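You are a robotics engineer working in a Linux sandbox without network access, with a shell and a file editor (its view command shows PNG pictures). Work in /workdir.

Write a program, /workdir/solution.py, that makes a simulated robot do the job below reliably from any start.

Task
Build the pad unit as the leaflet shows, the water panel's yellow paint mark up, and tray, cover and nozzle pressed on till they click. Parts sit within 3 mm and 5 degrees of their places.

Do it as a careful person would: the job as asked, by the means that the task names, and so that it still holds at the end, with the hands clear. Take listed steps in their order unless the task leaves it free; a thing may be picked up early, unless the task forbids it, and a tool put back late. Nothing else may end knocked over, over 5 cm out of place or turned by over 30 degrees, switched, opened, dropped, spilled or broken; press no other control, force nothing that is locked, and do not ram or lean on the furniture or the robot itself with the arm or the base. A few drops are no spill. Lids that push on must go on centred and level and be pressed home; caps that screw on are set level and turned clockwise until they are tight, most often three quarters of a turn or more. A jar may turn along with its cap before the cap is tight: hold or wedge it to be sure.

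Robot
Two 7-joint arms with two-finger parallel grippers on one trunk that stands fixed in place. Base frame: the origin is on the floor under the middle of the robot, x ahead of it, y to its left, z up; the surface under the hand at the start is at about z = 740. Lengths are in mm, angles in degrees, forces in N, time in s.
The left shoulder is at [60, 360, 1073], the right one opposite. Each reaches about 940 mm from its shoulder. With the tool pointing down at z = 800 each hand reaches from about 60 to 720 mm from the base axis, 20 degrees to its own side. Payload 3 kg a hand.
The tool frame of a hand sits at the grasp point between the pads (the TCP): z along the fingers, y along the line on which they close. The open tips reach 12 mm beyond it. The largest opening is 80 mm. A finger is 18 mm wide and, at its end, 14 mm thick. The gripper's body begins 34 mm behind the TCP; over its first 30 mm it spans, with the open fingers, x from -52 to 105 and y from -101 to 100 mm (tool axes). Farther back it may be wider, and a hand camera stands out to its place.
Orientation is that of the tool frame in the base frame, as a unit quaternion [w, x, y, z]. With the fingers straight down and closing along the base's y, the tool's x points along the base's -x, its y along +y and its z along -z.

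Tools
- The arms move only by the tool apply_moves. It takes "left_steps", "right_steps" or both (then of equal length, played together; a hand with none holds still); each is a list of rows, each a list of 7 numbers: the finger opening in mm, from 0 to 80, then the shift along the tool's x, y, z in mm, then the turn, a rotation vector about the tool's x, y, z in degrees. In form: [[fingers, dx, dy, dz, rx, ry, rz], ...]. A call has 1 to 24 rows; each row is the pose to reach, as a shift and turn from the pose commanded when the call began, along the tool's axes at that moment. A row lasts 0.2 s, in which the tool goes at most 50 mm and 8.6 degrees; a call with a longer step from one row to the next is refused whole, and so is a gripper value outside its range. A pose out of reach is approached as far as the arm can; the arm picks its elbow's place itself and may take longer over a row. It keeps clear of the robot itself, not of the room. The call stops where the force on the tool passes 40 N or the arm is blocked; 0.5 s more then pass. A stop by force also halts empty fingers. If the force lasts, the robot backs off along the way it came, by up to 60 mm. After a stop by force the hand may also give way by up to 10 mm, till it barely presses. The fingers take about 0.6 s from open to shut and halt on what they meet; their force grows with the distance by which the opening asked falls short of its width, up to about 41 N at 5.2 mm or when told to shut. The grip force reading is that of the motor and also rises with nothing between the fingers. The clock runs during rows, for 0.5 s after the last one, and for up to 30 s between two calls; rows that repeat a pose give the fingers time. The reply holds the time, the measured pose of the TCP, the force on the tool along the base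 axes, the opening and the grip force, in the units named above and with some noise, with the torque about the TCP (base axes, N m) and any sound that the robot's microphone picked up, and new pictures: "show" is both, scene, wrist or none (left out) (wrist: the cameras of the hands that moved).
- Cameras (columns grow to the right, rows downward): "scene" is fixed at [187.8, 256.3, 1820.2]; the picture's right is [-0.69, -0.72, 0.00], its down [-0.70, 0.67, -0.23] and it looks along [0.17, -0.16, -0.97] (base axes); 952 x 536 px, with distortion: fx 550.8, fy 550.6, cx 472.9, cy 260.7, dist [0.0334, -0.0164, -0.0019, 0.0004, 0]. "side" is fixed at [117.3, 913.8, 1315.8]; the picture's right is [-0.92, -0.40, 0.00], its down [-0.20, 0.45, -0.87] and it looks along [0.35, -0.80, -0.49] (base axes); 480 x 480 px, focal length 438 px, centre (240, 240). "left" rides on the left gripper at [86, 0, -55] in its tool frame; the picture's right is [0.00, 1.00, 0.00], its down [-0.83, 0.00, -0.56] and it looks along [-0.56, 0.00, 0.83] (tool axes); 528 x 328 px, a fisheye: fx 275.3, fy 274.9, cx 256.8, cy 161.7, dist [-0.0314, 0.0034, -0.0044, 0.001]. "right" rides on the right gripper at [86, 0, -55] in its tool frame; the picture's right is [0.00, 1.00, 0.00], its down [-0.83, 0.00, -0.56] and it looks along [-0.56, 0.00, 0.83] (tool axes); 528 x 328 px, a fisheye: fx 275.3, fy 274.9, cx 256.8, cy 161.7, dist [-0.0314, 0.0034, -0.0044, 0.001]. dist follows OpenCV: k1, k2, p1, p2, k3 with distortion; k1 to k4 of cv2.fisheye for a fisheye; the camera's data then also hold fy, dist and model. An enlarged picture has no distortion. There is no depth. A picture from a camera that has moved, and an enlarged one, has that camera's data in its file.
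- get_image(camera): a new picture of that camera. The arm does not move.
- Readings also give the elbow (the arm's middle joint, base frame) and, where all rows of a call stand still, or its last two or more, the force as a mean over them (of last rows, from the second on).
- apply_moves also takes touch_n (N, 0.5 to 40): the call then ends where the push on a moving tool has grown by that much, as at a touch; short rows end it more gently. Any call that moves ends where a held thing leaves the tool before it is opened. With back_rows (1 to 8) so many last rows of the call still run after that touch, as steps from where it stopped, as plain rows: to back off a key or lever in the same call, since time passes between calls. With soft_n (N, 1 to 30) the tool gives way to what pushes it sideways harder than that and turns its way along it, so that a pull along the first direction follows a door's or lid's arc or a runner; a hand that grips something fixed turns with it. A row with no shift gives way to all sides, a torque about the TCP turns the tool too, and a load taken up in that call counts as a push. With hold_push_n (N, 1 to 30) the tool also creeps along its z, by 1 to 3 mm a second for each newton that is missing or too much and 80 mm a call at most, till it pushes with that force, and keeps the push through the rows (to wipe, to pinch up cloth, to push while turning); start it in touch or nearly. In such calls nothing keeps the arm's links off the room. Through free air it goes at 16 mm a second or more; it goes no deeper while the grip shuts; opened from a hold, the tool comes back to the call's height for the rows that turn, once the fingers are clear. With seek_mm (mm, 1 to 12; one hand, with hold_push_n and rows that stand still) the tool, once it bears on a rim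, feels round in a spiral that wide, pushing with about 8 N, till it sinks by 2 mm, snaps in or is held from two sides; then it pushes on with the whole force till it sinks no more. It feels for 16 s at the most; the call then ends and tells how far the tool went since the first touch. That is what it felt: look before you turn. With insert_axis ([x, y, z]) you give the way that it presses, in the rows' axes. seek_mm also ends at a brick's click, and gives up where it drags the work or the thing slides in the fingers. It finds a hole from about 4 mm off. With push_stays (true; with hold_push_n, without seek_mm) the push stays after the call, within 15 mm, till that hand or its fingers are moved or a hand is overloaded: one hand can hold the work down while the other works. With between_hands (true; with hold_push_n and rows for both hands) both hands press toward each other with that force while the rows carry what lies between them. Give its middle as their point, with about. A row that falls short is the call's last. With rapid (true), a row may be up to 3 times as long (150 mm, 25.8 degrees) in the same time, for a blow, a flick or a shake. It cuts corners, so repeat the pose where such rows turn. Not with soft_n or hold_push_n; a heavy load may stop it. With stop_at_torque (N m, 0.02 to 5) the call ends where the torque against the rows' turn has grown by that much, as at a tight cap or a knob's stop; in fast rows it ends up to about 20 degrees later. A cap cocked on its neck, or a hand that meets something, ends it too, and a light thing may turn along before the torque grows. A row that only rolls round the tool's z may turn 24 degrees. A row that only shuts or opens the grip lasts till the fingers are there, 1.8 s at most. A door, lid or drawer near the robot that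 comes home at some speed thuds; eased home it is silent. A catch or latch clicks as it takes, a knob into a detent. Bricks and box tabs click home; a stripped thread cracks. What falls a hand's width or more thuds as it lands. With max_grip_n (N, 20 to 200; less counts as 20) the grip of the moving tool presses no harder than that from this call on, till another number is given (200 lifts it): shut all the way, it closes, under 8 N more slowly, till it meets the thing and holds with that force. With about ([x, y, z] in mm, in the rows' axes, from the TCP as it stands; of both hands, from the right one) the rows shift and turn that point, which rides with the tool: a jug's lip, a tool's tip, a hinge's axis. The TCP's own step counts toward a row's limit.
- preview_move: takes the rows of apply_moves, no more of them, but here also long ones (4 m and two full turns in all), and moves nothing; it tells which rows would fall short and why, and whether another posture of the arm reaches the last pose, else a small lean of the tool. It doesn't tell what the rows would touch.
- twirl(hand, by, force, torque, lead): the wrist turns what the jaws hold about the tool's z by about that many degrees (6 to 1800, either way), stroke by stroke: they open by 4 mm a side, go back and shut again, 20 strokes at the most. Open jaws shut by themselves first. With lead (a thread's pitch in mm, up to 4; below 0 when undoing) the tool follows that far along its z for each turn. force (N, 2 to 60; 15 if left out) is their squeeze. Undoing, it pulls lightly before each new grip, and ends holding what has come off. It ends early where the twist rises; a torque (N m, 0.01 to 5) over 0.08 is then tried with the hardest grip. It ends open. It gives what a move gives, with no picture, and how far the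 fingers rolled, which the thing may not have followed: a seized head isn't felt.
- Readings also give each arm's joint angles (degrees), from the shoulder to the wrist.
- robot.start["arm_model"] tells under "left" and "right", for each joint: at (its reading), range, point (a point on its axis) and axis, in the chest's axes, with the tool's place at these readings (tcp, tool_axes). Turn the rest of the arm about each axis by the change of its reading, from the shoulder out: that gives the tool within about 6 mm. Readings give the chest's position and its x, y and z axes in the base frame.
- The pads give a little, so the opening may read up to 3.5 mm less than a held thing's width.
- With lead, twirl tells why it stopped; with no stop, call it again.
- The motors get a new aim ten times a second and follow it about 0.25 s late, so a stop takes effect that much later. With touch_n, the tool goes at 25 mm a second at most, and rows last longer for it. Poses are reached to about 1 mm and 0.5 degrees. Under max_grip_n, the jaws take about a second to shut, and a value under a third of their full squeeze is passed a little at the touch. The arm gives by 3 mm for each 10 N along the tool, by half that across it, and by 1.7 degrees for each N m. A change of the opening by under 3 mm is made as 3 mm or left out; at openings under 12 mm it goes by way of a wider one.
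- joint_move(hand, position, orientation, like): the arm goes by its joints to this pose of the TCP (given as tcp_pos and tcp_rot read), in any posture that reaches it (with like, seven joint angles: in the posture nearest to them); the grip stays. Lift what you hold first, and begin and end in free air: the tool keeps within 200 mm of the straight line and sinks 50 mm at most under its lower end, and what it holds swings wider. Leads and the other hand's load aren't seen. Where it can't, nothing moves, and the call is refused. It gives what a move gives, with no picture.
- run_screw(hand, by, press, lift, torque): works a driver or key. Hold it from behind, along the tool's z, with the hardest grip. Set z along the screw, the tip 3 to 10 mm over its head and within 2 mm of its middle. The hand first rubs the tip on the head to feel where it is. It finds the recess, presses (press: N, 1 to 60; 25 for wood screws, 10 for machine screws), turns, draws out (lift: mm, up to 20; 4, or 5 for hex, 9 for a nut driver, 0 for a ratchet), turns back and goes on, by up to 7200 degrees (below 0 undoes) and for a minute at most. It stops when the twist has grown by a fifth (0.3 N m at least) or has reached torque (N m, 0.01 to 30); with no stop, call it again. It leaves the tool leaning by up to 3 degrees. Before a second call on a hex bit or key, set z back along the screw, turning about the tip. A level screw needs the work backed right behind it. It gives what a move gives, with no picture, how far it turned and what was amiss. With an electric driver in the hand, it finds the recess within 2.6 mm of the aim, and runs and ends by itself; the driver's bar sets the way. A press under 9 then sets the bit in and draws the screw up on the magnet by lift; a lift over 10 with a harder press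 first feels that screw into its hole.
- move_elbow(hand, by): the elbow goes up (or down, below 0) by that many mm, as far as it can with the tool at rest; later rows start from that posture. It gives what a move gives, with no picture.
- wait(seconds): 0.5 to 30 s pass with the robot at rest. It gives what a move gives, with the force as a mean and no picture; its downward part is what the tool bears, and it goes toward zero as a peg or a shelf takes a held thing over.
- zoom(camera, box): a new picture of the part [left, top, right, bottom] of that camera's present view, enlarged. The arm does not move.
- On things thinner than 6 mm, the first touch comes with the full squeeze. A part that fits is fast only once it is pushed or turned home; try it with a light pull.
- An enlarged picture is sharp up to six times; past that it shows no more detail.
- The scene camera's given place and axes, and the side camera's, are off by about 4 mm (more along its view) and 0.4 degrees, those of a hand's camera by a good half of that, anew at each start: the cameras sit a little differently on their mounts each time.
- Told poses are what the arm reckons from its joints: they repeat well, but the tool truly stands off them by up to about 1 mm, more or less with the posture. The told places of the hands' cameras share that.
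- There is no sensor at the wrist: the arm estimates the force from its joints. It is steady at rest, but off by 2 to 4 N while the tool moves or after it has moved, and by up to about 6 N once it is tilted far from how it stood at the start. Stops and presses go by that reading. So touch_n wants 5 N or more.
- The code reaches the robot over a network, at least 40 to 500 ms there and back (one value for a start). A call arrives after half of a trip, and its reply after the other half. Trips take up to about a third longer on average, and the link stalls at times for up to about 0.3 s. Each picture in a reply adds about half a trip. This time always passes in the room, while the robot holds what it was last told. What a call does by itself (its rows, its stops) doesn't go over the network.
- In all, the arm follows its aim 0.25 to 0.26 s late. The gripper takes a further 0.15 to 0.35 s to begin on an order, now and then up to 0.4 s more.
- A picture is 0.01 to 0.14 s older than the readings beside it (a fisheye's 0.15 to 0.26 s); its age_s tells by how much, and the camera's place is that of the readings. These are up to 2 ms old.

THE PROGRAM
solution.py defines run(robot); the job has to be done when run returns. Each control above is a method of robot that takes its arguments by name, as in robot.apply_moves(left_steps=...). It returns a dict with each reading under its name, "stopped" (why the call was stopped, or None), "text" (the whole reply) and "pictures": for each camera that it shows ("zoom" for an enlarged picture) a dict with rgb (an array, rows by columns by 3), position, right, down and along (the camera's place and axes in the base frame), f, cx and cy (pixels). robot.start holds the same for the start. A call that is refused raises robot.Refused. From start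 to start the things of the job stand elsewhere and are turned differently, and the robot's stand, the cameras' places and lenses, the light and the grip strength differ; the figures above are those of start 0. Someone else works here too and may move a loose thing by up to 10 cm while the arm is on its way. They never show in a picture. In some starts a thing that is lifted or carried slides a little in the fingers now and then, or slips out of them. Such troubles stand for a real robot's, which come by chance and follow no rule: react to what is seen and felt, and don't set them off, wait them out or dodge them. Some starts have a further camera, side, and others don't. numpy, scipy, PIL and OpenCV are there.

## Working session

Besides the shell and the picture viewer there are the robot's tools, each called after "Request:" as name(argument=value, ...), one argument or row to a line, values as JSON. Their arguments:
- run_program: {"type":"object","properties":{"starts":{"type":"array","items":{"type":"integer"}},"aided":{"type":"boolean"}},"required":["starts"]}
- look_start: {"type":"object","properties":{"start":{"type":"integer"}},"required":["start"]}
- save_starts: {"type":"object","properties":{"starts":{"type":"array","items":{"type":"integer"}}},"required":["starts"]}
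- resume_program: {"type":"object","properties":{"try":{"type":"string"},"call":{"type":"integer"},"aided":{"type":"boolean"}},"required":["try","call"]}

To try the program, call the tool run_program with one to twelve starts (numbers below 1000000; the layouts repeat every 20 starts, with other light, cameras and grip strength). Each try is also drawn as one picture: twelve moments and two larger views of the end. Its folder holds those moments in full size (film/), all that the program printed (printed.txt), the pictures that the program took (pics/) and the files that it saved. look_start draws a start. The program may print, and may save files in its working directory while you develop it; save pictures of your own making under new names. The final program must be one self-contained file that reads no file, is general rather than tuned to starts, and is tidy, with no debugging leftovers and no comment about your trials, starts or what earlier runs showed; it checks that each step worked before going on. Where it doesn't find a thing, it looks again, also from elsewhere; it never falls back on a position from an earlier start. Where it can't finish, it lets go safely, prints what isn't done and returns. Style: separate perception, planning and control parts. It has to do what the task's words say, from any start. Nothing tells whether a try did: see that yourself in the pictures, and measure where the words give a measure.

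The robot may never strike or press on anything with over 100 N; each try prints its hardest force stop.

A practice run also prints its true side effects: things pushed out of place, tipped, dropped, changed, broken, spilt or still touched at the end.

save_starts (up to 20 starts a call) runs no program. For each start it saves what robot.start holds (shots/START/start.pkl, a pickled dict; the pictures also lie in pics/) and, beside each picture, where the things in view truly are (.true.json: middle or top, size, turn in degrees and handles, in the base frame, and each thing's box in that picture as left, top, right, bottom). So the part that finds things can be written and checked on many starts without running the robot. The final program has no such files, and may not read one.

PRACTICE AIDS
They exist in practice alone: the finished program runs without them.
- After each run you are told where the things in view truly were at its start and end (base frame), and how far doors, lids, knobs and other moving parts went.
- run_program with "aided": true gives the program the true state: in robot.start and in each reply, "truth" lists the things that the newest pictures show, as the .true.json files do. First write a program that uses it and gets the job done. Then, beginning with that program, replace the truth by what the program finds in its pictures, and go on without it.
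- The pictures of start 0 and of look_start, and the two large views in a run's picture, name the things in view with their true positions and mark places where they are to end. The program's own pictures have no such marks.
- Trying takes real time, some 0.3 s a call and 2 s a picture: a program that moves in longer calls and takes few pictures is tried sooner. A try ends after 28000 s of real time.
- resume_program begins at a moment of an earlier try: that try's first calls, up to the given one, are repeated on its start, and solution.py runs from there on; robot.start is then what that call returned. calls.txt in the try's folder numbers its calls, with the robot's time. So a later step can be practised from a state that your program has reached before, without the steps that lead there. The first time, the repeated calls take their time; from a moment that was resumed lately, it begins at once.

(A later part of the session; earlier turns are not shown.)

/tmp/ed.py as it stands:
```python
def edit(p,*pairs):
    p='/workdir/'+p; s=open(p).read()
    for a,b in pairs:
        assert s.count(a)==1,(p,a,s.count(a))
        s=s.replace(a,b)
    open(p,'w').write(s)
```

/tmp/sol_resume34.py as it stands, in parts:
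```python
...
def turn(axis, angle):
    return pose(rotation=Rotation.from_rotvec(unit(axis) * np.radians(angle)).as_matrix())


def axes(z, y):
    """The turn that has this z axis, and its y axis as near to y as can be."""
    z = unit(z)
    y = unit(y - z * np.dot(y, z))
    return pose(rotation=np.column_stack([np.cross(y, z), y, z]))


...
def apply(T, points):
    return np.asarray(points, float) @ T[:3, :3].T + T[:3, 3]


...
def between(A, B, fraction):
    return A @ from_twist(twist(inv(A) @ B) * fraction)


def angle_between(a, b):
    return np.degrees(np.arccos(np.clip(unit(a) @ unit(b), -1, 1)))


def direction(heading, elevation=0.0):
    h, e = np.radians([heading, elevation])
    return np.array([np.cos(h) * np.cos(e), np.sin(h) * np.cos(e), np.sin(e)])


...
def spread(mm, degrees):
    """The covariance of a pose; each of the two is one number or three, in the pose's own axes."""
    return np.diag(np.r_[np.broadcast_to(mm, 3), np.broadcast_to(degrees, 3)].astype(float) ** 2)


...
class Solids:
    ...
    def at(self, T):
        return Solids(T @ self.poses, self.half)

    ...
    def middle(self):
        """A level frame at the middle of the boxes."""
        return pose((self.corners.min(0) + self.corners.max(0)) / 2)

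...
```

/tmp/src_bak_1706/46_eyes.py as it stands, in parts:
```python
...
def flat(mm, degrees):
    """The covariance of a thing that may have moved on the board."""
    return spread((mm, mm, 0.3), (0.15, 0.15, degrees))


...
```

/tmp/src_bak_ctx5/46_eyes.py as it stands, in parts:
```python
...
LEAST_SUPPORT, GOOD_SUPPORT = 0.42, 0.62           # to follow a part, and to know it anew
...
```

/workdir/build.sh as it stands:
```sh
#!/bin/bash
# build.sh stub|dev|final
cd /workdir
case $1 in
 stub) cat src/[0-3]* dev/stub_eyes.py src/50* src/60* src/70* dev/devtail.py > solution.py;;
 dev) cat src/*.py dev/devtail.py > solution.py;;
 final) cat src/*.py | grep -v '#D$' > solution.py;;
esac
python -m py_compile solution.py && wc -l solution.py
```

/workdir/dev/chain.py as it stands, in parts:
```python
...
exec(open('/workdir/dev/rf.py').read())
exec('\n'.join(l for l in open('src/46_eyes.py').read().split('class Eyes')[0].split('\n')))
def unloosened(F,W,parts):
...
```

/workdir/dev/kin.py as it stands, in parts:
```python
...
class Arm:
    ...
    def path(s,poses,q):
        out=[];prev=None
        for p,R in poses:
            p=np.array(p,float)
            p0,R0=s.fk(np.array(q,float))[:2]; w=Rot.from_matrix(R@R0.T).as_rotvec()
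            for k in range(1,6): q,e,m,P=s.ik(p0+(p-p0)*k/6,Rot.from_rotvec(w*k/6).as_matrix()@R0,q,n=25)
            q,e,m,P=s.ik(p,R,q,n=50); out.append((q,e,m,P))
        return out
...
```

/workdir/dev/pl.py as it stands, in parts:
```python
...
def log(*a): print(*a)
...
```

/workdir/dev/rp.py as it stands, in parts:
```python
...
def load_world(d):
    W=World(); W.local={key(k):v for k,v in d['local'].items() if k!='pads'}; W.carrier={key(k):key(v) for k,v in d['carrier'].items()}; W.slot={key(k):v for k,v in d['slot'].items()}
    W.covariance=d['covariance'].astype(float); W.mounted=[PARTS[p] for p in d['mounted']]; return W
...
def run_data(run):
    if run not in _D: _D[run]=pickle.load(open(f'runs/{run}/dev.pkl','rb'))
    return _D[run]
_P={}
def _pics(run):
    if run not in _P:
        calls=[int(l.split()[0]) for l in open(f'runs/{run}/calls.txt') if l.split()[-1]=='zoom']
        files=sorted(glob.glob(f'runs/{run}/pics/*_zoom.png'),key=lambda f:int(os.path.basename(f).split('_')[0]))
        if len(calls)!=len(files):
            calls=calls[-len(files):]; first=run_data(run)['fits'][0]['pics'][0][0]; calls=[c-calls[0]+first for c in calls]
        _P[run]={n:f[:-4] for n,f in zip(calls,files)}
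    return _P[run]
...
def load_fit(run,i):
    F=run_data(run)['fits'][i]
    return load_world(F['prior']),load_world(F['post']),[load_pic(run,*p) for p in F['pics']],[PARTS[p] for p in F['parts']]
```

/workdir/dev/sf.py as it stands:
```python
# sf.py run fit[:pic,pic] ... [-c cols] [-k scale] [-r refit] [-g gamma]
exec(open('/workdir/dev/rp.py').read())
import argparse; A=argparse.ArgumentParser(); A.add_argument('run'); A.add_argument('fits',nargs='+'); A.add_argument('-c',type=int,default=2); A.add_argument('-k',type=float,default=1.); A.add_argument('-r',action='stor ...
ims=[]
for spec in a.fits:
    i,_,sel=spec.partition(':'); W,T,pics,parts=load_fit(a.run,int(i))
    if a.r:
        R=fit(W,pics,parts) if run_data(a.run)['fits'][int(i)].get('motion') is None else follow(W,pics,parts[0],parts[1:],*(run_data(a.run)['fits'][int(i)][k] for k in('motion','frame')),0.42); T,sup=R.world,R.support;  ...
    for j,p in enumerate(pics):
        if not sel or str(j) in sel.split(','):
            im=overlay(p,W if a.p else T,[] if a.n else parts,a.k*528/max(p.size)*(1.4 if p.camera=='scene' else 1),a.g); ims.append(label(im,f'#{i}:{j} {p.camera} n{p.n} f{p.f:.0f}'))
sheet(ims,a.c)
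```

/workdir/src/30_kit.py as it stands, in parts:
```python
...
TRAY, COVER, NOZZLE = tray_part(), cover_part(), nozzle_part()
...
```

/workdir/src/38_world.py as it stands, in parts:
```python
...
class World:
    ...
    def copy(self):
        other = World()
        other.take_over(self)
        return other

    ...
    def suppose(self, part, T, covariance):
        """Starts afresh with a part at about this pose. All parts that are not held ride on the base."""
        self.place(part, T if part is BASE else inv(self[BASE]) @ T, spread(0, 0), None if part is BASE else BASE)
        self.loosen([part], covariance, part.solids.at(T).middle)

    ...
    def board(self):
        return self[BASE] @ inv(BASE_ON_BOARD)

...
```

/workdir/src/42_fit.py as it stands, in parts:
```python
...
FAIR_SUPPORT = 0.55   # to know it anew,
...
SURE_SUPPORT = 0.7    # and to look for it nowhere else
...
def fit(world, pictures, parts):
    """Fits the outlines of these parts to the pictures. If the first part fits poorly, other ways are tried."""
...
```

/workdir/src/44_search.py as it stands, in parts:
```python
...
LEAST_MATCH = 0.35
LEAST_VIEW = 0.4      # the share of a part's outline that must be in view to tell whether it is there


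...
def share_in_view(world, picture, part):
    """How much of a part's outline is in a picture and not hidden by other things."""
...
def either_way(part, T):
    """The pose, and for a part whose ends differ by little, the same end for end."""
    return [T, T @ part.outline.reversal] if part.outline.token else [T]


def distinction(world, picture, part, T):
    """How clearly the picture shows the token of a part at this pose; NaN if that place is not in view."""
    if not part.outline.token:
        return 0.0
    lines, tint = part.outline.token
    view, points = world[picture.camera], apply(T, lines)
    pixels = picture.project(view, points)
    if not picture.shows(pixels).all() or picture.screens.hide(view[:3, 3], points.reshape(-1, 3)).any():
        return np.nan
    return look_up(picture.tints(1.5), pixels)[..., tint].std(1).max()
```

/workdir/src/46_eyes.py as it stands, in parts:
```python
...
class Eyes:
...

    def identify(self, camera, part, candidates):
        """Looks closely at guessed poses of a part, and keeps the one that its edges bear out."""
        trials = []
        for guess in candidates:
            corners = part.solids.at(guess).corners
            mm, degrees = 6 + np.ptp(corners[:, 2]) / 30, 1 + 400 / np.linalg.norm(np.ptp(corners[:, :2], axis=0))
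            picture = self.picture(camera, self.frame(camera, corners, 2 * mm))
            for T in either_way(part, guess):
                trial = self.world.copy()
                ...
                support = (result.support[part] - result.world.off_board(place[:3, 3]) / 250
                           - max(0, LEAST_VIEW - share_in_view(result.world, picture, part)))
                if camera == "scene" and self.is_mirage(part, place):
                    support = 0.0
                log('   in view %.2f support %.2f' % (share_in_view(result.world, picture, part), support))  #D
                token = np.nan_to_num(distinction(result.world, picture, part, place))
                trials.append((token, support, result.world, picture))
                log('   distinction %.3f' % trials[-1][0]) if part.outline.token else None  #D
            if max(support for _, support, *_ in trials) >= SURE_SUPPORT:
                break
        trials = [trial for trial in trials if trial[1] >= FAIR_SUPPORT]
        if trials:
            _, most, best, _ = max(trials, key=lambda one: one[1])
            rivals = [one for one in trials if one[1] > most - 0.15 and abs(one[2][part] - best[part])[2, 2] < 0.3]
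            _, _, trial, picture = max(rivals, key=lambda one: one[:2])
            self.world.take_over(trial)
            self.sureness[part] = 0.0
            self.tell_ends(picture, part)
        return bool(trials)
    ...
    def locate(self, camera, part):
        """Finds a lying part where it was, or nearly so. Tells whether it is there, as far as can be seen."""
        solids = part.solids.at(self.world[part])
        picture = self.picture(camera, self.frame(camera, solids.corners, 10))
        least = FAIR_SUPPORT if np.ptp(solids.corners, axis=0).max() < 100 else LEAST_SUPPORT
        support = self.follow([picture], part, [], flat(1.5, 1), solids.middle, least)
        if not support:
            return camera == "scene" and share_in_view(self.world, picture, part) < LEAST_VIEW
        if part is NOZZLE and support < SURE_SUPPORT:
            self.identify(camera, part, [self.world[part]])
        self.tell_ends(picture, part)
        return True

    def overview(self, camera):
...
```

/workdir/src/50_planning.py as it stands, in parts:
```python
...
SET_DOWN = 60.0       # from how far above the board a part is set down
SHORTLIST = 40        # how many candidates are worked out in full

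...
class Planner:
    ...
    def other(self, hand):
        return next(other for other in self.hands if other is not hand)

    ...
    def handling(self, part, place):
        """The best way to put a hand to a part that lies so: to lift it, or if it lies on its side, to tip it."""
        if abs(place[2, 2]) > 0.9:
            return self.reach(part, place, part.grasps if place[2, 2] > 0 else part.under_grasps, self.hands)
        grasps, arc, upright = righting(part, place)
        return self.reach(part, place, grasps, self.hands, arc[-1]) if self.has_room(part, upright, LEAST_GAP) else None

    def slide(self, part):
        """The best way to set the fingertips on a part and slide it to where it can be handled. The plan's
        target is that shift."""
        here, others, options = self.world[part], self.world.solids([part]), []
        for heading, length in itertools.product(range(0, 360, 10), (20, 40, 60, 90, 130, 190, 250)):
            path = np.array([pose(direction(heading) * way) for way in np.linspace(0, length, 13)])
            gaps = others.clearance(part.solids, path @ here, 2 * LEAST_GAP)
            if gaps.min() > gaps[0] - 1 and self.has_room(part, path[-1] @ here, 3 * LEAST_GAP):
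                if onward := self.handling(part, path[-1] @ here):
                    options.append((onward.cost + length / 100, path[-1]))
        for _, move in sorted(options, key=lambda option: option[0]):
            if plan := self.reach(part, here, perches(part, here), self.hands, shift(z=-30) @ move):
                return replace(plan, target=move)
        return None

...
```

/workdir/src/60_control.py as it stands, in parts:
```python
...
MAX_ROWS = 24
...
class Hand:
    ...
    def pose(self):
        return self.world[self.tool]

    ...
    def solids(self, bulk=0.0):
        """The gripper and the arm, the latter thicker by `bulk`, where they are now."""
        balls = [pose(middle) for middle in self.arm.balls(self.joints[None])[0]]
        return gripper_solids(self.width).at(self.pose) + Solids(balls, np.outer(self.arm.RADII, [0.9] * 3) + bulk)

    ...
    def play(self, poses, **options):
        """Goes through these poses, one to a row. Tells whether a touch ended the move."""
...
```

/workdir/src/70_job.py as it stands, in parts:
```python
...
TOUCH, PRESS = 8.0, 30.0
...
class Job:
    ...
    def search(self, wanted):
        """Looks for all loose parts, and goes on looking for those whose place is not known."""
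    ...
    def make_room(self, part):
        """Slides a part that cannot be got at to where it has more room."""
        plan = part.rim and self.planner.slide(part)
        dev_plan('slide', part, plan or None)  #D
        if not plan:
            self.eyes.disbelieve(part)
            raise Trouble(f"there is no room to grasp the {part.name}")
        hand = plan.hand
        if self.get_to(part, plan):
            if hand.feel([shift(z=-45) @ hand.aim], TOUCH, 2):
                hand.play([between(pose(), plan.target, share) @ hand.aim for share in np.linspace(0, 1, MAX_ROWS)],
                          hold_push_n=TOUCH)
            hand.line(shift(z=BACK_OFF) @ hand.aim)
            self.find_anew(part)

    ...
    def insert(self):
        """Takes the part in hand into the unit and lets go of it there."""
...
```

```bash
cd /workdir && export OMP_NUM_THREADS=1 && grep -E "TROUBLE|TEXT|slide|upright|grip |plan |aside|aim reset|FINAL|tray 0\.[6-9]" runs/039_start90/log.txt | cut -c1-190 | head -40
```

```text
 27   416 #26 identify l tray 0.63 d7.1/0.7 T-B[-6.5 10.   3.4] y-88.0 t76
 27   416 #27 identify l tray 0.62 d7.1/0.7 T-B[-6.5  9.9  3.4] y-88.0 t76
 30   416 #32 identify l tray 0.72 d3.6/1.4 T-B[ 0.6 -1.2  0.9] y-88.0 t76
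 30   416 #33 identify l tray 0.75 d3.6/1.4 T-B[ 0.6 -1.3  0.9] y-88.0 t76
 30   416 upright tray None
 30   416 slide tray ('left', '5.1', array([  53.,   -1.,   -6.,   -0., -116.,   -0.]), 44, array([ 39.,  18.,   0., 122., -15.,  32.,  53.]), array([-56., -21.,   0.]))
 35   432 #34 follow 0.82:23*,0.82:17,0.82:12 l tray 0.82 d0.7/0.0 T-B[ 0.  -0.9  0.7] y-88.0 t76
 40   440 #35 follow 0.74:24*,0.74:17,0.74:11 l tray 0.74 d0.1/0.1 T-B[-0.1 -0.9  0.7] y-88.0 t76
 43   448 TEXT ['stopped in row 9 (left hand): the force on the tool passed its limit at 40 N (the readings are from after the stop); the commanded pose is now the measured one']
 43   448 TROUBLE the left hand was stopped: stopped in row 9 (left hand): the force on the tool passed its limit at 40 N (the readings are from after the stop); the commanded pose is now th
 51   460 #37 follow 0.50:-18,0.50:-21,0.75:-10* s tray 0.75 d12.8/0.1 T-B[-0.6 -0.4  0.7] y-88.0 t76
 52   460 upright tray None
 52   460 slide tray ('right', '4.1', array([  55.,   -1.,  -10.,   -0., -104.,   -0.]), 44, array([ 35.,  19.,   0., 117.,  -0.,  44.,  33.]), array([-40.,   0.,   0.]))
 56   471 #39 follow 0.82:22*,0.81:16,0.81:10 r tray 0.82 d0.2/0.1 T-B[-0.6 -0.2  0.5] y-88.0 t76
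 61   479 #40 follow 0.86:35*,0.86:28,0.86:22 r tray 0.86 d0.1/0.1 T-B[-0.6 -0.2  0.5] y-88.0 t76
 64   490 aim reset right apply_moves [-1.6 -0.6 -3.3  0.  -0.   0.1]
 65   492 aim reset right apply_moves [ 1.6  0.1  4.4 -0.   0.1  0. ]
 77   500 #49 identify s tray 0.61 d5.1/0.1 T-B[-2.3 -0.9  3.5] y-88.0 t76
 77   500 #50 identify s tray 0.61 d5.1/0.1 T-B[-2.3 -0.9  3.5] y-88.0 t76
 81   500 #57 identify s tray 0.64 d9.1/1.0 T-B[-1.5 -1.2  1.1] y-88.0 t76
 81   500 #58 identify s tray 0.66 d9.1/1.0 T-B[-1.5 -1.2  1.1] y-88.0 t76
 82   500 upright tray None
 82   500 slide tray ('right', '3.5', array([-55.,   1.,  -9., 142.,  -0., 110.]), 44, array([ 37.,  17.,   0., 120.,  -0.,  43.,  34.]), array([-20.,   0.,   0.]))
 87   521 #61 follow 0.80:18*,0.80:13,0.81:8 r tray 0.80 d0.3/0.1 T-B[-1.3 -1.   0.9] y-88.0 t76
 92   529 #62 follow 0.82:32*,0.82:26,0.82:20 r tray 0.82 d0.1/0.1 T-B[-1.2 -1.   0.9] y-88.0 t76
 95   540 aim reset right apply_moves [-1.1 -0.5 -3.  -0.1 -0.1  0.2]
 96   542 aim reset right apply_moves [ 0.8 -0.3  3.8  0.1  0.1 -0. ]
111   551 #77 identify s tray 0.66 d8.2/0.9 T-B[-1.5 -0.5  1.2] y-88.0 t76
111   551 #78 identify s tray 0.66 d8.2/0.9 T-B[-1.5 -0.5  1.2] y-88.0 t76
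113   551 upright tray None
113   551 slide tray ('left', '4.7', array([-53.,   1.,  -6., 153.,  -0.,  95.]), 44, array([ 41.,  15.,   0., 127., -16.,  30.,  57.]), array([-20.,   0.,   0.]))
118   572 #83 follow 0.80:21*,0.80:15,0.80:10 l tray 0.80 d0.3/0.1 T-B[-1.4 -0.5  0.9] y-88.0 t76
123   580 #84 follow 0.84:33*,0.84:26,0.84:20 l tray 0.84 d0.1/0.1 T-B[-1.4 -0.4  0.9] y-88.0 t76
126   590 aim reset left apply_moves [-2.6 -0.9 -3.5  0.1  0.1 -0.3]
127   593 aim reset left apply_moves [2.4 1.4 4.8 0.  0.1 0.1]
143   601 #101 identify s tray 0.62 d8.4/1.2 T-B[-1.1 -0.6  1.2] y-88.0 t76
143   601 #102 identify s tray 0.63 d8.4/1.1 T-B[-1.1 -0.7  1.2] y-88.0 t76
144   601 upright tray None
144   601 slide tray ('right', '5.0', array([-55.,   1.,  -9., 142.,  -0., 110.]), 44, array([ 37.,  16.,   0., 121.,  -0.,  42.,  35.]), array([-17., -10.,   0.]))
149   623 #105 follow 0.80:25*,0.80:20,0.80:15 r tray 0.80 d0.3/0.1 T-B[-1.  -0.5  1. ] y-88.0 t76
```

```bash
cd /workdir && export OMP_NUM_THREADS=1 && cat dev/calls.py | head -20; python dev/calls.py 039_start90 41 45 | cut -c1-220; python dev/calls.py 039_start90 62 65 | cut -c1-220; python dev/calls.py 036_start90 43 46 | cut -c1-220; python - <<'EOF'
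import pickle,numpy as np
D=pickle.load(open('/workdir/runs/039_start90/dev.pkl','rb'))
print(D['fits'][35].keys())
last=None
for i,F in enumerate(D['fits']):
    t=[x for x in (F.get('truth') or []) if 'tray' in x.get('name','')]
    if t:
        m=[round(v) for v in t[0]['middle']]
        if m!=last: print(i,m); last=m
EOF
```

```text
import pickle,sys,numpy as np
np.set_printoptions(suppress=True,precision=1,linewidth=200)
D=pickle.load(open(f'/workdir/runs/{sys.argv[1]}/dev.pkl','rb')); a,b=map(int,sys.argv[2:4])
for n,name,args,r in D['calls']:
    if a<=n<=b:
        h=args.get('hand') or ('left' if 'left_steps' in args else 'right')
        what=('rows %d last %s %s'%(len(args[h+'_steps']),np.round(args[h+'_steps'][-1],1),{k:v for k,v in args.items() if 'steps' not in k}) if name=='apply_moves' else 'to %s like %s'%(np.round(args['position']),np.round(args['like'])))
        print(n,'%.0f'%r['time'],h,what,'\n     ->',r[h+'_tcp_pos'],'F',r[h+'_wrist_force'],'w',r[h+'_width'],'q',np.round(r[h+'_joint angles']),(r['stopped'] or '')[:150])
41 442 left rows 4 last [44.  -0.2  0.1  0.2 -0.  -0.  -0.1] {} 
     -> [553.6, -8.0, 837.9] F [-1.5, 1.0, -1.4] w 43.7 q [ 38.  29.  -1. 119. -17.  24.  55.] 
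42 445 left rows 23 last [44.   9.4  0.  44.  -0.   0.   0. ] {'touch_n': 8.0} 
     -> [554.1, -8.4, 820.4] F [-0.2, 0.6, 0.2] w 43.7 q [ 38.  31.  -2. 118. -18.  22.  56.] stopped in row 12 (left hand): the force on the tool changed by as much as was asked; the commanded pose now lies on the row's
43 448 left rows 24 last [ 44.   55.9 -18.2 -11.9   0.   -0.    0. ] {'hold_push_n': 8.0} 
     -> [543.8, -13.3, 820.2] F [-0.2, 0.9, 0.3] w 43.7 q [ 40.  30.  -2. 120. -18.  22.  57.] stopped in row 9 (left hand): the force on the tool passed its limit at 40 N (the readings are from after the stop); the comm
44 450 left rows 9 last [ 44.   -0.3  -1.  -79.7  -0.   -0.   -0.3] {} 
     -> [527.2, -15.1, 898.3] F [-0.2, 1.1, -0.1] w 43.7 q [ 40.  19.  -0. 123. -16.  30.  56.] 
45 453 left to [ 517.  175. 1054.] like [ 24. -11.   0. 136. -11.  49.  36.] 
     -> [516.8, 174.3, 1053.2] F [0.8, 0.4, -0.2] w 43.7 q [ 24. -11.   0. 136. -11.  49.  36.] 
62 481 right rows 4 last [44.   0.1 -0.2  0.3 -0.  -0.  -0. ] {} 
     -> [545.8, -14.5, 838.5] F [1.2, 0.9, 1.6] w 43.9 q [ 35.  28.   1. 117.  -1.  35.  34.] 
63 484 right rows 23 last [44.   0.1 -0.  45.  -0.  -0.  -0. ] {'touch_n': 8.0} 
     -> [545.3, -14.5, 818.8] F [0.7, 0.9, 0.9] w 43.9 q [ 34.  30.   1. 117.  -1.  33.  34.] stopped in row 14 (right hand): the force on the tool changed by as much as was asked; the commanded pose now lies on the row'
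64 490 right rows 24 last [44.  40.   1.7 -0.1  0.  -0.   0. ] {'hold_push_n': 8.0} 
     -> [507.1, -14.9, 822.0] F [2.5, -0.8, 7.2] w 43.9 q [ 36.  26.   1. 124.  -1.  30.  36.] 
65 492 right rows 9 last [ 44.   -0.2  -0.  -80.   -0.   -0.   -0. ] {} 
     -> [505.5, -14.9, 897.6] F [1.0, 0.4, -1.7] w 43.9 q [ 36.  17.   2. 124.  -1.  39.  36.] 
43 445 right rows 4 last [44.   0.3 -0.2  0.3 -0.   0.  -0.1] {} 
     -> [553.3, -9.3, 838.0] F [0.3, 1.7, 0.2] w 43.9 q [ 36.  27.  -1. 122. -17.  22.  48.] 
44 448 right rows 23 last [44.   9.4  0.1 44.  -0.  -0.  -0. ] {'touch_n': 8.0} 
     -> [554.0, -9.0, 820.2] F [0.6, 2.1, -0.3] w 43.9 q [ 37.  30.  -2. 121. -17.  20.  49.] stopped in row 13 (right hand): the force on the tool changed by as much as was asked; the commanded pose now lies on the row'
45 454 right rows 24 last [ 44.   93.4  29.7 -20.   -0.   -0.   -0. ] {'hold_push_n': 8.0} 
     -> [461.1, 16.8, 820.1] F [6.9, -0.3, 12.0] w 44.1 q [ 48.  24.  -6. 132. -22.  16.  61.] 
46 456 right rows 9 last [ 44.  -17.   -0.  -78.2  -0.    0.   -0. ] {} 
     -> [458.0, 16.5, 894.4] F [0.0, 0.8, -0.8] w 43.9 q [ 46.  13.  -2. 134. -17.  25.  57.] 
dict_keys(['tag', 'motion', 'frame', 'pics', 'parts', 'prior', 'post', 'support', 'widths'])
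```

```bash
cd /workdir && export OMP_NUM_THREADS=1 && python - <<'EOF'
exec(open('dev/rp.py').read())
for run,fits in (('039_start90',(35,37,40,58,62,78,84,102,105)),('036_start90',(35,51,53,57))):
    for i in fits:
        W=load_world(run_data(run)['fits'][i]['post']); print(run,i,TRAY.solids.at(W[TRAY]).middle[:3,3], W[TRAY][:3,3])
EOF
grep -E "TROUBLE|TEXT|slide|upright|grip |plan |aside|FINAL" runs/039_start90/log.txt | cut -c1-150 | sed -n '13,32p'; python dev/sf.py 039_start90 35 40 -c 2 -k 1.1 -n -g 0.5
```

```text
039_start90 35 [557.25  -8.01 786.4 ] [534.42  -8.05 786.65]
039_start90 37 [545.76 -13.61 786.42] [522.91 -13.65 786.67]
039_start90 40 [545.72 -13.83 786.57] [522.87 -13.87 786.82]
039_start90 58 [526.67 -12.7  786.03] [503.87 -12.74 786.28]
039_start90 62 [526.38 -12.98 786.18] [503.56 -13.02 786.43]
039_start90 78 [521.62 -12.36 785.98] [498.85 -12.39 786.23]
039_start90 84 [521.56 -12.41 786.2 ] [498.77 -12.44 786.45]
039_start90 102 [518.23 -12.25 785.99] [495.44 -12.29 786.25]
039_start90 105 [518.14 -12.5  786.22] [495.35 -12.54 786.48]
036_start90 35 [556.67  -9.03 786.4 ] [533.84  -9.06 786.65]
036_start90 51 [461.98  15.11 786.1 ] [439.15  15.06 786.35]
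036_start90 53 [461.45  15.45 786.27] [438.62  15.41 786.52]
036_start90 57 [507.64  18.82 777.45] [507.64  18.83 802.42]
175   653 upright tray ('right', '3.5', array([-30.,   0.,  19., 143.,   0., 110.]), 44, array([ 40.,  12.,   0., 132.,  -0.,  36.,  38.]), None)
202   696 upright tray None
202   696 slide tray ('left', '4.8', array([ -3.,  -0., -66.,  19.,   0., 179.]), 44, array([ 40.,  21.,   0., 121., -16.,  30.,  55.]), array([-78., 
225   740 plan tray ('left', '3.9', array([  0.,  20.,   1., 127., 127.,   0.]), 80, array([ 43.,  20.,   0., 122.,   0.,  38., -44.]), array([ 639., 
236   760 grip left tray 70.2 32.4 [ 0.1 -0.2  2.1]
238   762 TEXT ['stopped in row 3 (left hand): the held thing left the tool; the commanded pose is now the measured one']
239   764 TROUBLE the tray slipped out of the fingers
248   773 plan tray ('left', '4.2', array([  0.,  20.,   1., 127., 127.,   0.]), 80, array([ 42.,  21.,   0., 120.,  -0.,  38., -46.]), array([ 639., 
259   792 grip left tray 70.2 32.1 [ 1.   0.8 -0.6]
294   831 TEXT ['heard: snap']
305   837   > FINAL True tray off [ 0.1 -0.2 -0.3  0.   0.2  0.1] doubt [0.13 0.08 0.2 ]
311   848 plan cover ('left', '7.1', array([  0.,   0.,  -3., 127., 127.,   0.]), 45, array([  6.,  20.,  -0., 128.,  -0.,  33.,   6.]), array([ 641.,
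322   866 grip left cover 26.3 32.0 [ 1.3 -0.2 -0.2]
352   902 TEXT ['heard: snap']
363   908   > FINAL True cover off [-0.1 -0.  -0.2  0.1 -0.5  0.3] doubt [0.15 0.12 0.2 ]
370   923 plan nozzle None
370   923 aside nozzle ('right', '6.1', array([  4.,   0.,   7.,  72., -66., -66.]), 54, array([ 12.,  21.,   0., 128., -10.,  31., -90.]), array([467
381   945 grip right nozzle 45.5 31.8 [0.5 2.  0.1]
396   966 plan nozzle ('right', '6.9', array([  3.,   0.,  22.,  -0., -90.,  -0.]), 30.5, array([ 42.,  18.,   0., 134.,  -0.,  29.,  22.]), array([ 6
408   985 grip right nozzle 15.7 32.0 [ 0.5  1.1 -0.3]Traceback (most recent call last):
  File "/workdir/dev/sf.py", line 6, in <module>
    i,_,sel=spec.partition(':'); W,T,pics,parts=load_fit(a.run,int(i))
                                                ~~~~~~~~^^^^^^^^^^^^^^
  File "<string>", line 25, in load_fit
  File "<string>", line 21, in load_pic
KeyError: 40
```

View /workdir/v/m.png

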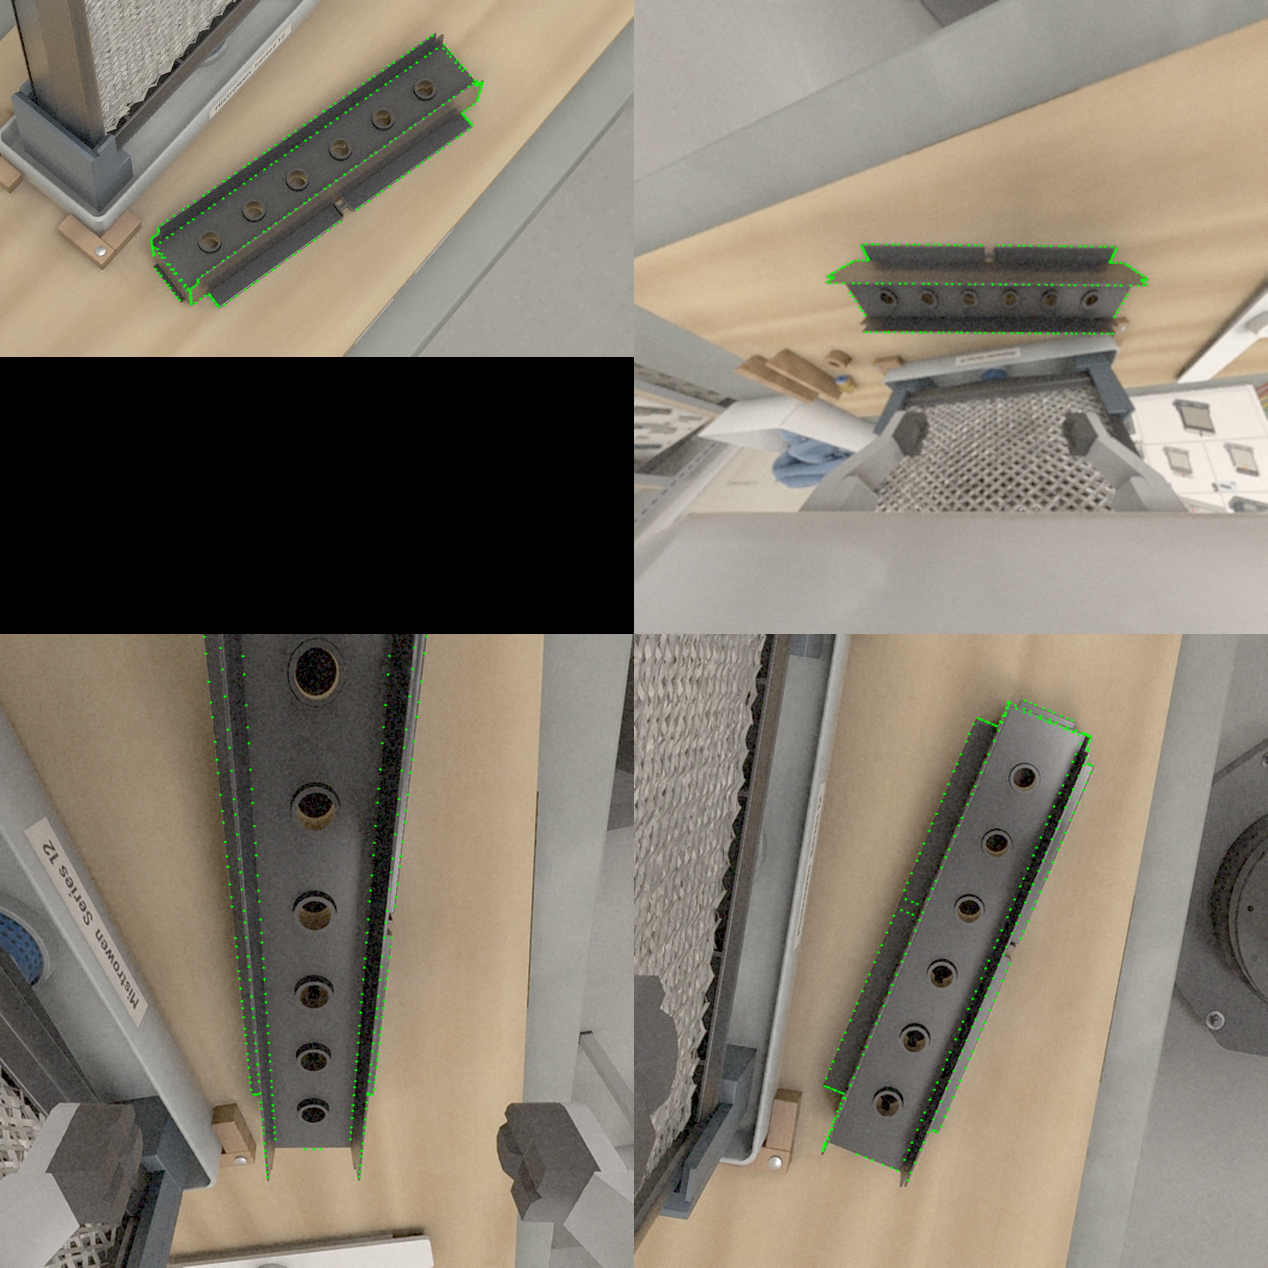

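```bash
cd /workdir && export OMP_NUM_THREADS=1 && awk '$1>=175 && $1<=226' runs/039_start90/log.txt | grep -E "tray|TEXT" | grep -v "ends " | cut -c1-110 | awk '!/identify/ || (++n%2)'
```

```text
175   653 #125 identify s tray 0.13 d2.7/0.1 T-B[-278.8   47.4   13.1] y-88.0 t76
175   653 upright tray ('right', '3.5', array([-30.,   0.,  19., 143.,   0., 110.]), 44, array([ 40.,  12.,   
180   668 #127 follow 0.83:28*,0.83:22,0.83:16 r tray 0.83 d0.3/0.1 T-B[-0.7  0.9  0.8] y-88.0 t76
185   676 #128 follow 0.74:25*,0.75:19,0.75:13 r tray 0.74 d0.2/0.1 T-B[-0.5  1.   0.9] y-88.0 t76
198   696 #131 identify s tray 0.09 d2.2/0.1 T-B[-238.    61.9   12.5] y-88.0 t0
199   696 #133 identify s tray 0.47 d13.2/4.7 T-B[-13.3   4.9   0.5] y-88.0 t0
200   696 #135 identify s tray 0.21 d9.3/0.2 T-B[196.  -75.1  12.5] y-88.0 t0
201   696 #137 identify s tray 0.12 d1.7/0.1 T-B[-234.9   62.3   11.5] y-88.0 t0
202   696 #139 identify s tray 0.81 d3.9/4.8 T-B[-1.1  1.9 -0.4] y-88.0 t0
202   696 upright tray None
202   696 slide tray ('left', '4.8', array([ -3.,  -0., -66.,  19.,   0., 179.]), 44, array([ 40.,  21.,   0.,
207   711 #141 follow 0.52:-11*,0.58:-14,0.64:-18 l tray 0.52 d0.5/0.1 T-B[-0.9  1.6 -0. ] y-88.0 t0
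212   719 #142 follow 0.48:-7*,0.47:-14,0.54:-19 l tray 0.48 d0.1/0.0 T-B[-1.   1.6 -0.1] y-88.0 t0
225   740 #145 identify s tray 0.69 d7.7/2.4 T-B[0.1 0.5 0.2] y-88.0 t0
225   740 plan tray ('left', '3.9', array([  0.,  20.,   1., 127., 127.,   0.]), 80, array([ 43.,  20.,   0., 
```

```bash
cd /workdir && export OMP_NUM_THREADS=1 && cat > /tmp/e5.py <<'EOF'
import sys; sys.path.insert(0,'dev'); from ed import edit
edit('src/44_search.py',
('''def distinction(world, picture, part, T):''','''def other_rests(world, part):
    """The other ways up in which a long part might lie at the same spot."""
    T = world[part]
    spot = pose((*apply(T, part.solids.middle[:3, 3])[:2], world.board[2, 3])) @ axes(Z, T[:3, 1])
    poses = [spot @ turn(Z, angle) @ rest
             for rest in part.rests for angle in ((0,) if abs(rest[2, 2]) > 0.9 else (0, 180))]
    return [other for other in poses if angle_between(other[:3, 2], T[:3, 2]) > 20]


def distinction(world, picture, part, T):'''))
edit('src/46_eyes.py',
("    def identify(self, camera, part, candidates):","    def identify(self, camera, part, candidates, least=FAIR_SUPPORT):"),
("            if max(support for _, support, *_ in trials) >= SURE_SUPPORT:","            if max(support for _, support, *_ in trials) >= max(SURE_SUPPORT, least):"),
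("if trial[1] >= FAIR_SUPPORT]","if trial[1] >= least]"),
("""            self.identify(camera, part, [self.world[part]])
""","""            self.identify(camera, part, [self.world[part]])
        if part is TRAY and support < SURE_SUPPORT and camera != "scene":
            self.identify(camera, part, other_rests(self.world, part), max(support + 0.1, GOOD_SUPPORT))
"""))
edit('src/50_planning.py',
("SHORTLIST = 40 ","LAG = 15.0            # how far a part may stay behind the fingertips that slide it\nSHORTLIST = 40 "),
("""            path = np.array([pose(direction(heading) * way) for way in np.linspace(0, length, 13)])
""","""            path = np.array([pose(direction(heading) * way) for way in np.linspace(0, length + LAG, 13)])
"""),
("self.handling(part, path[-1] @ here):","self.handling(part, pose(direction(heading) * length) @ here):"),
("(20, 40, 60, 90, 130, 190, 250)","(10, 20, 30, 45, 60, 90, 130, 190, 250)"))
edit('src/70_job.py',
("""                hand.play([between(pose(), plan.target, share) @ hand.aim for share in np.linspace(0, 1, MAX_ROWS)],
                          hold_push_n=TOUCH)
""","""                path = [between(pose(), plan.target, share) @ hand.aim for share in np.linspace(0, 1, MAX_ROWS) ** 1.5]
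                hand.play(path, hold_push_n=0.75 * TOUCH, touch_n=3 * TOUCH)
"""))
s=open('dev/rp.py').read()
s=s.replace("        _P[run]={n:f[:-4] for n,f in zip(calls,files)}","        _P[run]={n-int(os.environ.get('OFF',0)):f[:-4] for n,f in zip(calls,files)}")
open('dev/rp.py','w').write(s)
EOF
python /tmp/e5.py; sed -n '303,308p' runs/039_start90/calls.txt; head -3 runs/039_start90/log.txt | cut -c1-80; cat > /tmp/t5.py <<'EOF'
exec(open('/workdir/dev/rp.py').read())
exec(open('src/44_search.py').read())
import re
def test(run,i):
    W,T,pics,parts=load_fit(run,i); own=run_data(run)['fits'][i]['support']; out=[]
    for g in other_rests(T,TRAY):
        best=0
        for G in either_way(TRAY,g):
            V=T.copy(); V.suppose(TRAY,G,flat(7.7,2.5)+spread(0.3,0.15)); best=max(best,fit(V,pics,[TRAY]).support[TRAY])
        out.append('%.1f:%.2f'%(g[2,2],best))
    print(run,i,pics[0].camera,'now up %.1f'%T[TRAY][2,2],own,out,flush=True)
if sys.argv[1]=='a':
    for i in (141,142,34,35,39,40,127,128): test('039_start90',i)
else:
    L=[]
    for f in sorted(glob.glob('runs/03[3458]_*/log.txt')):
        for l in open(f):
            m=re.search(r'#(\d+) follow \S+ [lr] tray (0\.\d+) \S+ T-B\[[^]]*\] y\S+ t(\d+)$',l.strip())
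            if m: L.append((float(m[2]),f.split('/')[1],int(m[1]),m[3]))
    L.sort(); print(len(L),[l[0] for l in L[::len(L)//15]])
    for s,run,i,t in L[:14]: print('true tilt',t,end=' '); test(run,i)
EOF
(OFF=303 python /tmp/t5.py a > /tmp/t5a.txt 2>&1 & python /tmp/t5.py b > /tmp/t5b.txt 2>&1; wait); cut -c1-170 /tmp/t5a.txt /tmp/t5b.txt
```

```text
303 387.4 s zoom
304 388.6 s wait
305 388.7 s zoom
306 389.1 s zoom
307 389.4 s zoom
308 390.6 s zoom
  2   389 #0 follow 0.88:18*,0.88:10,0.88:4 s cover 0.88 d0.1/0.0 T-B[ 0.   0.4 
  3   389 #1 follow 0.84:4*,0.85:-2,0.85:-9 s nozzle 0.84 d0.1/0.0 T-B[-0.7 -0.1
  5   389 #2 identify s tray 0.10 d3.2/0.1 T-B[-229.5   77.8   16.5] y-88.0 t76
Traceback (most recent call last):
  File "/tmp/t5.py", line 13, in <module>
    for i in (141,142,34,35,39,40,127,128): test('039_start90',i)
                                            ~~~~^^^^^^^^^^^^^^^^^
  File "/tmp/t5.py", line 5, in test
    W,T,pics,parts=load_fit(run,i); own=run_data(run)['fits'][i]['support']; out=[]
                   ~~~~~~~~^^^^^^^
  File "<string>", line 25, in load_fit
  File "<string>", line 21, in load_pic
KeyError: 207
138 [0.44, 0.71, 0.72, 0.74, 0.75, 0.76, 0.77, 0.78, 0.79, 0.8, 0.8, 0.81, 0.81, 0.82, 0.83, 0.84]
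true tilt 180 035_start97 145 left now up 0.2 {'tray': np.float64(0.44178986956541366)} ['1.0:0.36', '-1.0:0.84', '0.3:0.40']
true tilt 180 035_start97 146 left now up 0.2 {'tray': np.float64(0.4402743016956413)} ['1.0:0.34', '-1.0:0.86', '0.3:0.32']
true tilt 180 035_start97 215 left now up 0.3 {'tray': np.float64(0.4629596753332529)} ['1.0:0.34', '-1.0:0.90', '0.3:0.43']
true tilt 180 035_start97 147 left now up 0.3 {'tray': np.float64(0.5317732934584333)} ['1.0:0.46', '-1.0:0.91', '0.3:0.45']
true tilt 0 035_start96 65 right now up 1.0 {'tray': np.float64(0.582345340637725)} ['-1.0:0.53', '0.3:0.82', '0.3:0.81']
true tilt 0 038_start109 63 left now up 1.0 {'tray': np.float64(0.6494461490005882)} ['-1.0:0.52', '0.3:0.49', '0.3:0.51']
true tilt 0 035_start44 80 left now up 1.0 {'tray': np.float64(0.6640138698814337)} ['-1.0:0.56', '0.3:0.83', '0.3:0.71']
true tilt 4 033_start56 72 right now up 1.0 {'tray': np.float64(0.7134307435248493)} ['-1.0:0.41', '0.3:0.59', '0.3:0.45']
true tilt 0 033_start76 68 right now up 1.0 {'tray': np.float64(0.7060509291484489)} ['-1.0:0.58', '0.3:0.57', '0.3:0.69']
true tilt 0 033_start76 69 right now up 1.0 {'tray': np.float64(0.7112147426611943)} ['-1.0:0.42', '0.3:0.46', '0.3:0.55']
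true tilt 0 035_start90 63 right now up 1.0 {'tray': np.float64(0.7111660458072566)} ['-1.0:0.59', '0.3:0.72', '0.3:0.69']
true tilt 0 038_start102 66 right now up 1.0 {'tray': np.float64(0.7063985615955956)} ['-1.0:0.31', '0.3:0.34', '0.3:0.36']
true tilt 0 038_start107 65 left now up 1.0 {'tray': np.float64(0.7105467120192956)} ['-1.0:0.59', '0.3:0.87', '0.3:0.84']
true tilt 0 038_start110 64 right now up 1.0 {'tray': np.float64(0.7054907733625748)} ['-1.0:0.42', '0.3:0.68', '0.3:0.54']
```

```bash
cd /workdir && export OMP_NUM_THREADS=1 && sed -i "s/'now up %.1f'%T\[TRAY\]\[2,2\],own,out/'up %.1f share %.2f dist %d own %.2f'%(T[TRAY][2,2],share_in_view(T,pics[0],TRAY),np.linalg.norm(T[pics[0].camera][:3,3]-TRAY.solids.at(T[TRAY]).middle[:3,3]),own['tray']),out/; s/L\[:14\]/L[:9]+L[40:140:9]/" /tmp/t5.py; (OFF=302 python /tmp/t5.py a > /tmp/t5a.txt 2>&1 & python /tmp/t5.py b > /tmp/t5b.txt 2>&1; wait); cut -c1-150 /tmp/t5a.txt /tmp/t5b.txt | tail -32
```

```text
Traceback (most recent call last):
  File "/tmp/t5.py", line 13, in <module>
    for i in (141,142,34,35,39,40,127,128): test('039_start90',i)
                                            ~~~~^^^^^^^^^^^^^^^^^
  File "/tmp/t5.py", line 5, in test
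    W,T,pics,parts=load_fit(run,i); own=run_data(run)['fits'][i]['support']; out=[]
                   ~~~~~~~~^^^^^^^
  File "<string>", line 25, in load_fit
  File "<string>", line 21, in load_pic
KeyError: 207
138 [0.44, 0.71, 0.72, 0.74, 0.75, 0.76, 0.77, 0.78, 0.79, 0.8, 0.8, 0.81, 0.81, 0.82, 0.83, 0.84]
true tilt 180 035_start97 145 left up 0.2 share 1.00 dist 165 own 0.44 ['1.0:0.36', '-1.0:0.84', '0.3:0.40']
true tilt 180 035_start97 146 left up 0.2 share 1.00 dist 157 own 0.44 ['1.0:0.34', '-1.0:0.86', '0.3:0.32']
true tilt 180 035_start97 215 left up 0.3 share 1.00 dist 204 own 0.46 ['1.0:0.34', '-1.0:0.90', '0.3:0.43']
true tilt 180 035_start97 147 left up 0.3 share 0.88 dist 82 own 0.53 ['1.0:0.46', '-1.0:0.91', '0.3:0.45']
true tilt 0 035_start96 65 right up 1.0 share 0.74 dist 128 own 0.58 ['-1.0:0.53', '0.3:0.82', '0.3:0.81']
true tilt 0 038_start109 63 left up 1.0 share 0.49 dist 110 own 0.65 ['-1.0:0.52', '0.3:0.49', '0.3:0.51']
true tilt 0 035_start44 80 left up 1.0 share 0.68 dist 135 own 0.66 ['-1.0:0.56', '0.3:0.83', '0.3:0.71']
true tilt 4 033_start56 72 right up 1.0 share 0.52 dist 138 own 0.71 ['-1.0:0.41', '0.3:0.59', '0.3:0.45']
true tilt 0 033_start76 68 right up 1.0 share 0.68 dist 133 own 0.71 ['-1.0:0.58', '0.3:0.57', '0.3:0.69']
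true tilt 0 038_start109 69 left up 1.0 share 0.63 dist 134 own 0.75 ['-1.0:0.32', '0.3:0.43', '0.3:0.41']
true tilt 0 033_start56 75 right up 1.0 share 0.66 dist 134 own 0.77 ['-1.0:0.49', '0.3:0.77', '0.3:0.83']
true tilt 0 033_start39 62 right up 1.0 share 0.86 dist 191 own 0.78 ['-1.0:0.48', '0.3:0.59', '0.3:0.56']
true tilt 0 038_start101 64 right up 1.0 share 0.55 dist 132 own 0.78 ['-1.0:0.46', '0.3:0.54', '0.3:0.45']
true tilt 0 035_start97 88 right up 1.0 share 0.87 dist 191 own 0.79 ['-1.0:0.56', '0.3:0.56', '0.3:0.56']
true tilt 0 033_start57 64 right up 1.0 share 0.73 dist 131 own 0.80 ['-1.0:0.59', '0.3:0.40', '0.3:0.48']
true tilt 0 038_start105 62 left up 1.0 share 0.87 dist 192 own 0.80 ['-1.0:0.55', '0.3:0.46', '0.3:0.59']
true tilt 0 035_start44 79 left up 1.0 share 0.87 dist 194 own 0.81 ['-1.0:0.67', '0.3:0.49', '0.3:0.60']
true tilt 0 033_start58 62 left up 1.0 share 0.84 dist 189 own 0.82 ['-1.0:0.69', '0.3:0.64', '0.3:0.49']
true tilt 0 038_start109 66 left up 1.0 share 0.66 dist 177 own 0.82 ['-1.0:0.54', '0.3:0.53', '0.3:0.79']
true tilt 0 038_start103 70 left up 1.0 share 0.87 dist 186 own 0.83 ['-1.0:0.67', '0.3:0.63', '0.3:0.61']
```

```bash
cd /workdir && export OMP_NUM_THREADS=1 && cat > /tmp/e6.py <<'EOF'
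import sys; sys.path.insert(0,'dev'); from ed import edit
edit('src/46_eyes.py',
("""        if part is TRAY and support < SURE_SUPPORT and camera != "scene":
""","""        if part is TRAY and support < SURE_SUPPORT and camera != "scene" and share_in_view(self.world, picture, part) > 0.8:
"""))
edit('src/46_eyes.py',
("""        if not support:
            return camera == "scene" and share_in_view(self.world, picture, part) < LEAST_VIEW
""","""        in_view = share_in_view(self.world, picture, part)
        if not support:
            return camera == "scene" and in_view < LEAST_VIEW
"""),
("""camera != "scene" and share_in_view(self.world, picture, part) > 0.8:""","""camera != "scene" and in_view > WHOLE_VIEW:"""))
edit('src/44_search.py',
("""tell whether it is there
""","""tell whether it is there,
WHOLE_VIEW = 0.8      # and which way up it lies
"""))
EOF
python /tmp/e6.py; ./build.sh dev && python dev/resume.py 039_start90 139 && cat >> solution.py <<'EOF'
def dev_prepare(job):
    job.eyes.sureness[TRAY]=0.0
    log('up', job.world[TRAY][2,2])
EOF
sed -n '503,508p' runs/039_start90/calls.txt
```

```text
2619 solution.py
503 699.3 s zoom
504 700.9 s zoom
505 701.4 s zoom
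506 706.7 s joint_move
507 708.4 s joint_move
508 709.7 s joint_move
```

Request:
resume_program(
  try="039_start90",
  call=504,
  aided=true,
)

```text
start 90: the program ran to its end; ended at 1051 s after 247 calls; force stops 1, the hardest at 40 N; side effects: none; picture: runs/040_start90/film.png
truly, at the start (base frame, mm): drain strainer middle [514.0, -214.0, 764.0], turned 37.0 degrees; short pad frame middle [579.0, 307.0, 780.0], turned -90.0 degrees; small water panel middle [580.0, -330.0, 878.0], turned -32.0 degrees; black water tray middle [480.0, -15.0, 777.0], turned -90.0 degrees; splash cover middle [605.0, 307.0, 765.0], turned 0.0 degrees; feed nozzle middle [600.0, -259.0, 762.0], turned -70.0 degrees; drain base middle [640.0, -15.0, 804.0], turned -90.0 degrees; pad kit board middle [580.0, 30.0, 761.0], turned -90.0 degrees; pad leaflet middle [944.0, 179.0, 873.0], turned -74.0 degrees; red plug middle [674.0, 488.0, 747.0], turned -90.0 degrees
truly, at the end (base frame, mm): drain strainer middle [640.0, -14.0, 770.0], turned 91.0 degrees; short pad frame middle [640.0, -14.0, 933.0], turned -90.0 degrees; small water panel middle [640.0, -14.0, 938.0], turned -90.0 degrees; black water tray middle [640.0, -14.0, 1065.0], turned -90.0 degrees; splash cover middle [640.0, -14.0, 1096.0], turned -90.0 degrees; feed nozzle middle [640.0, -14.0, 1117.0], turned 91.0 degrees
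Trouble: the tray slipped out of the fingers.
The pad unit is built.
```

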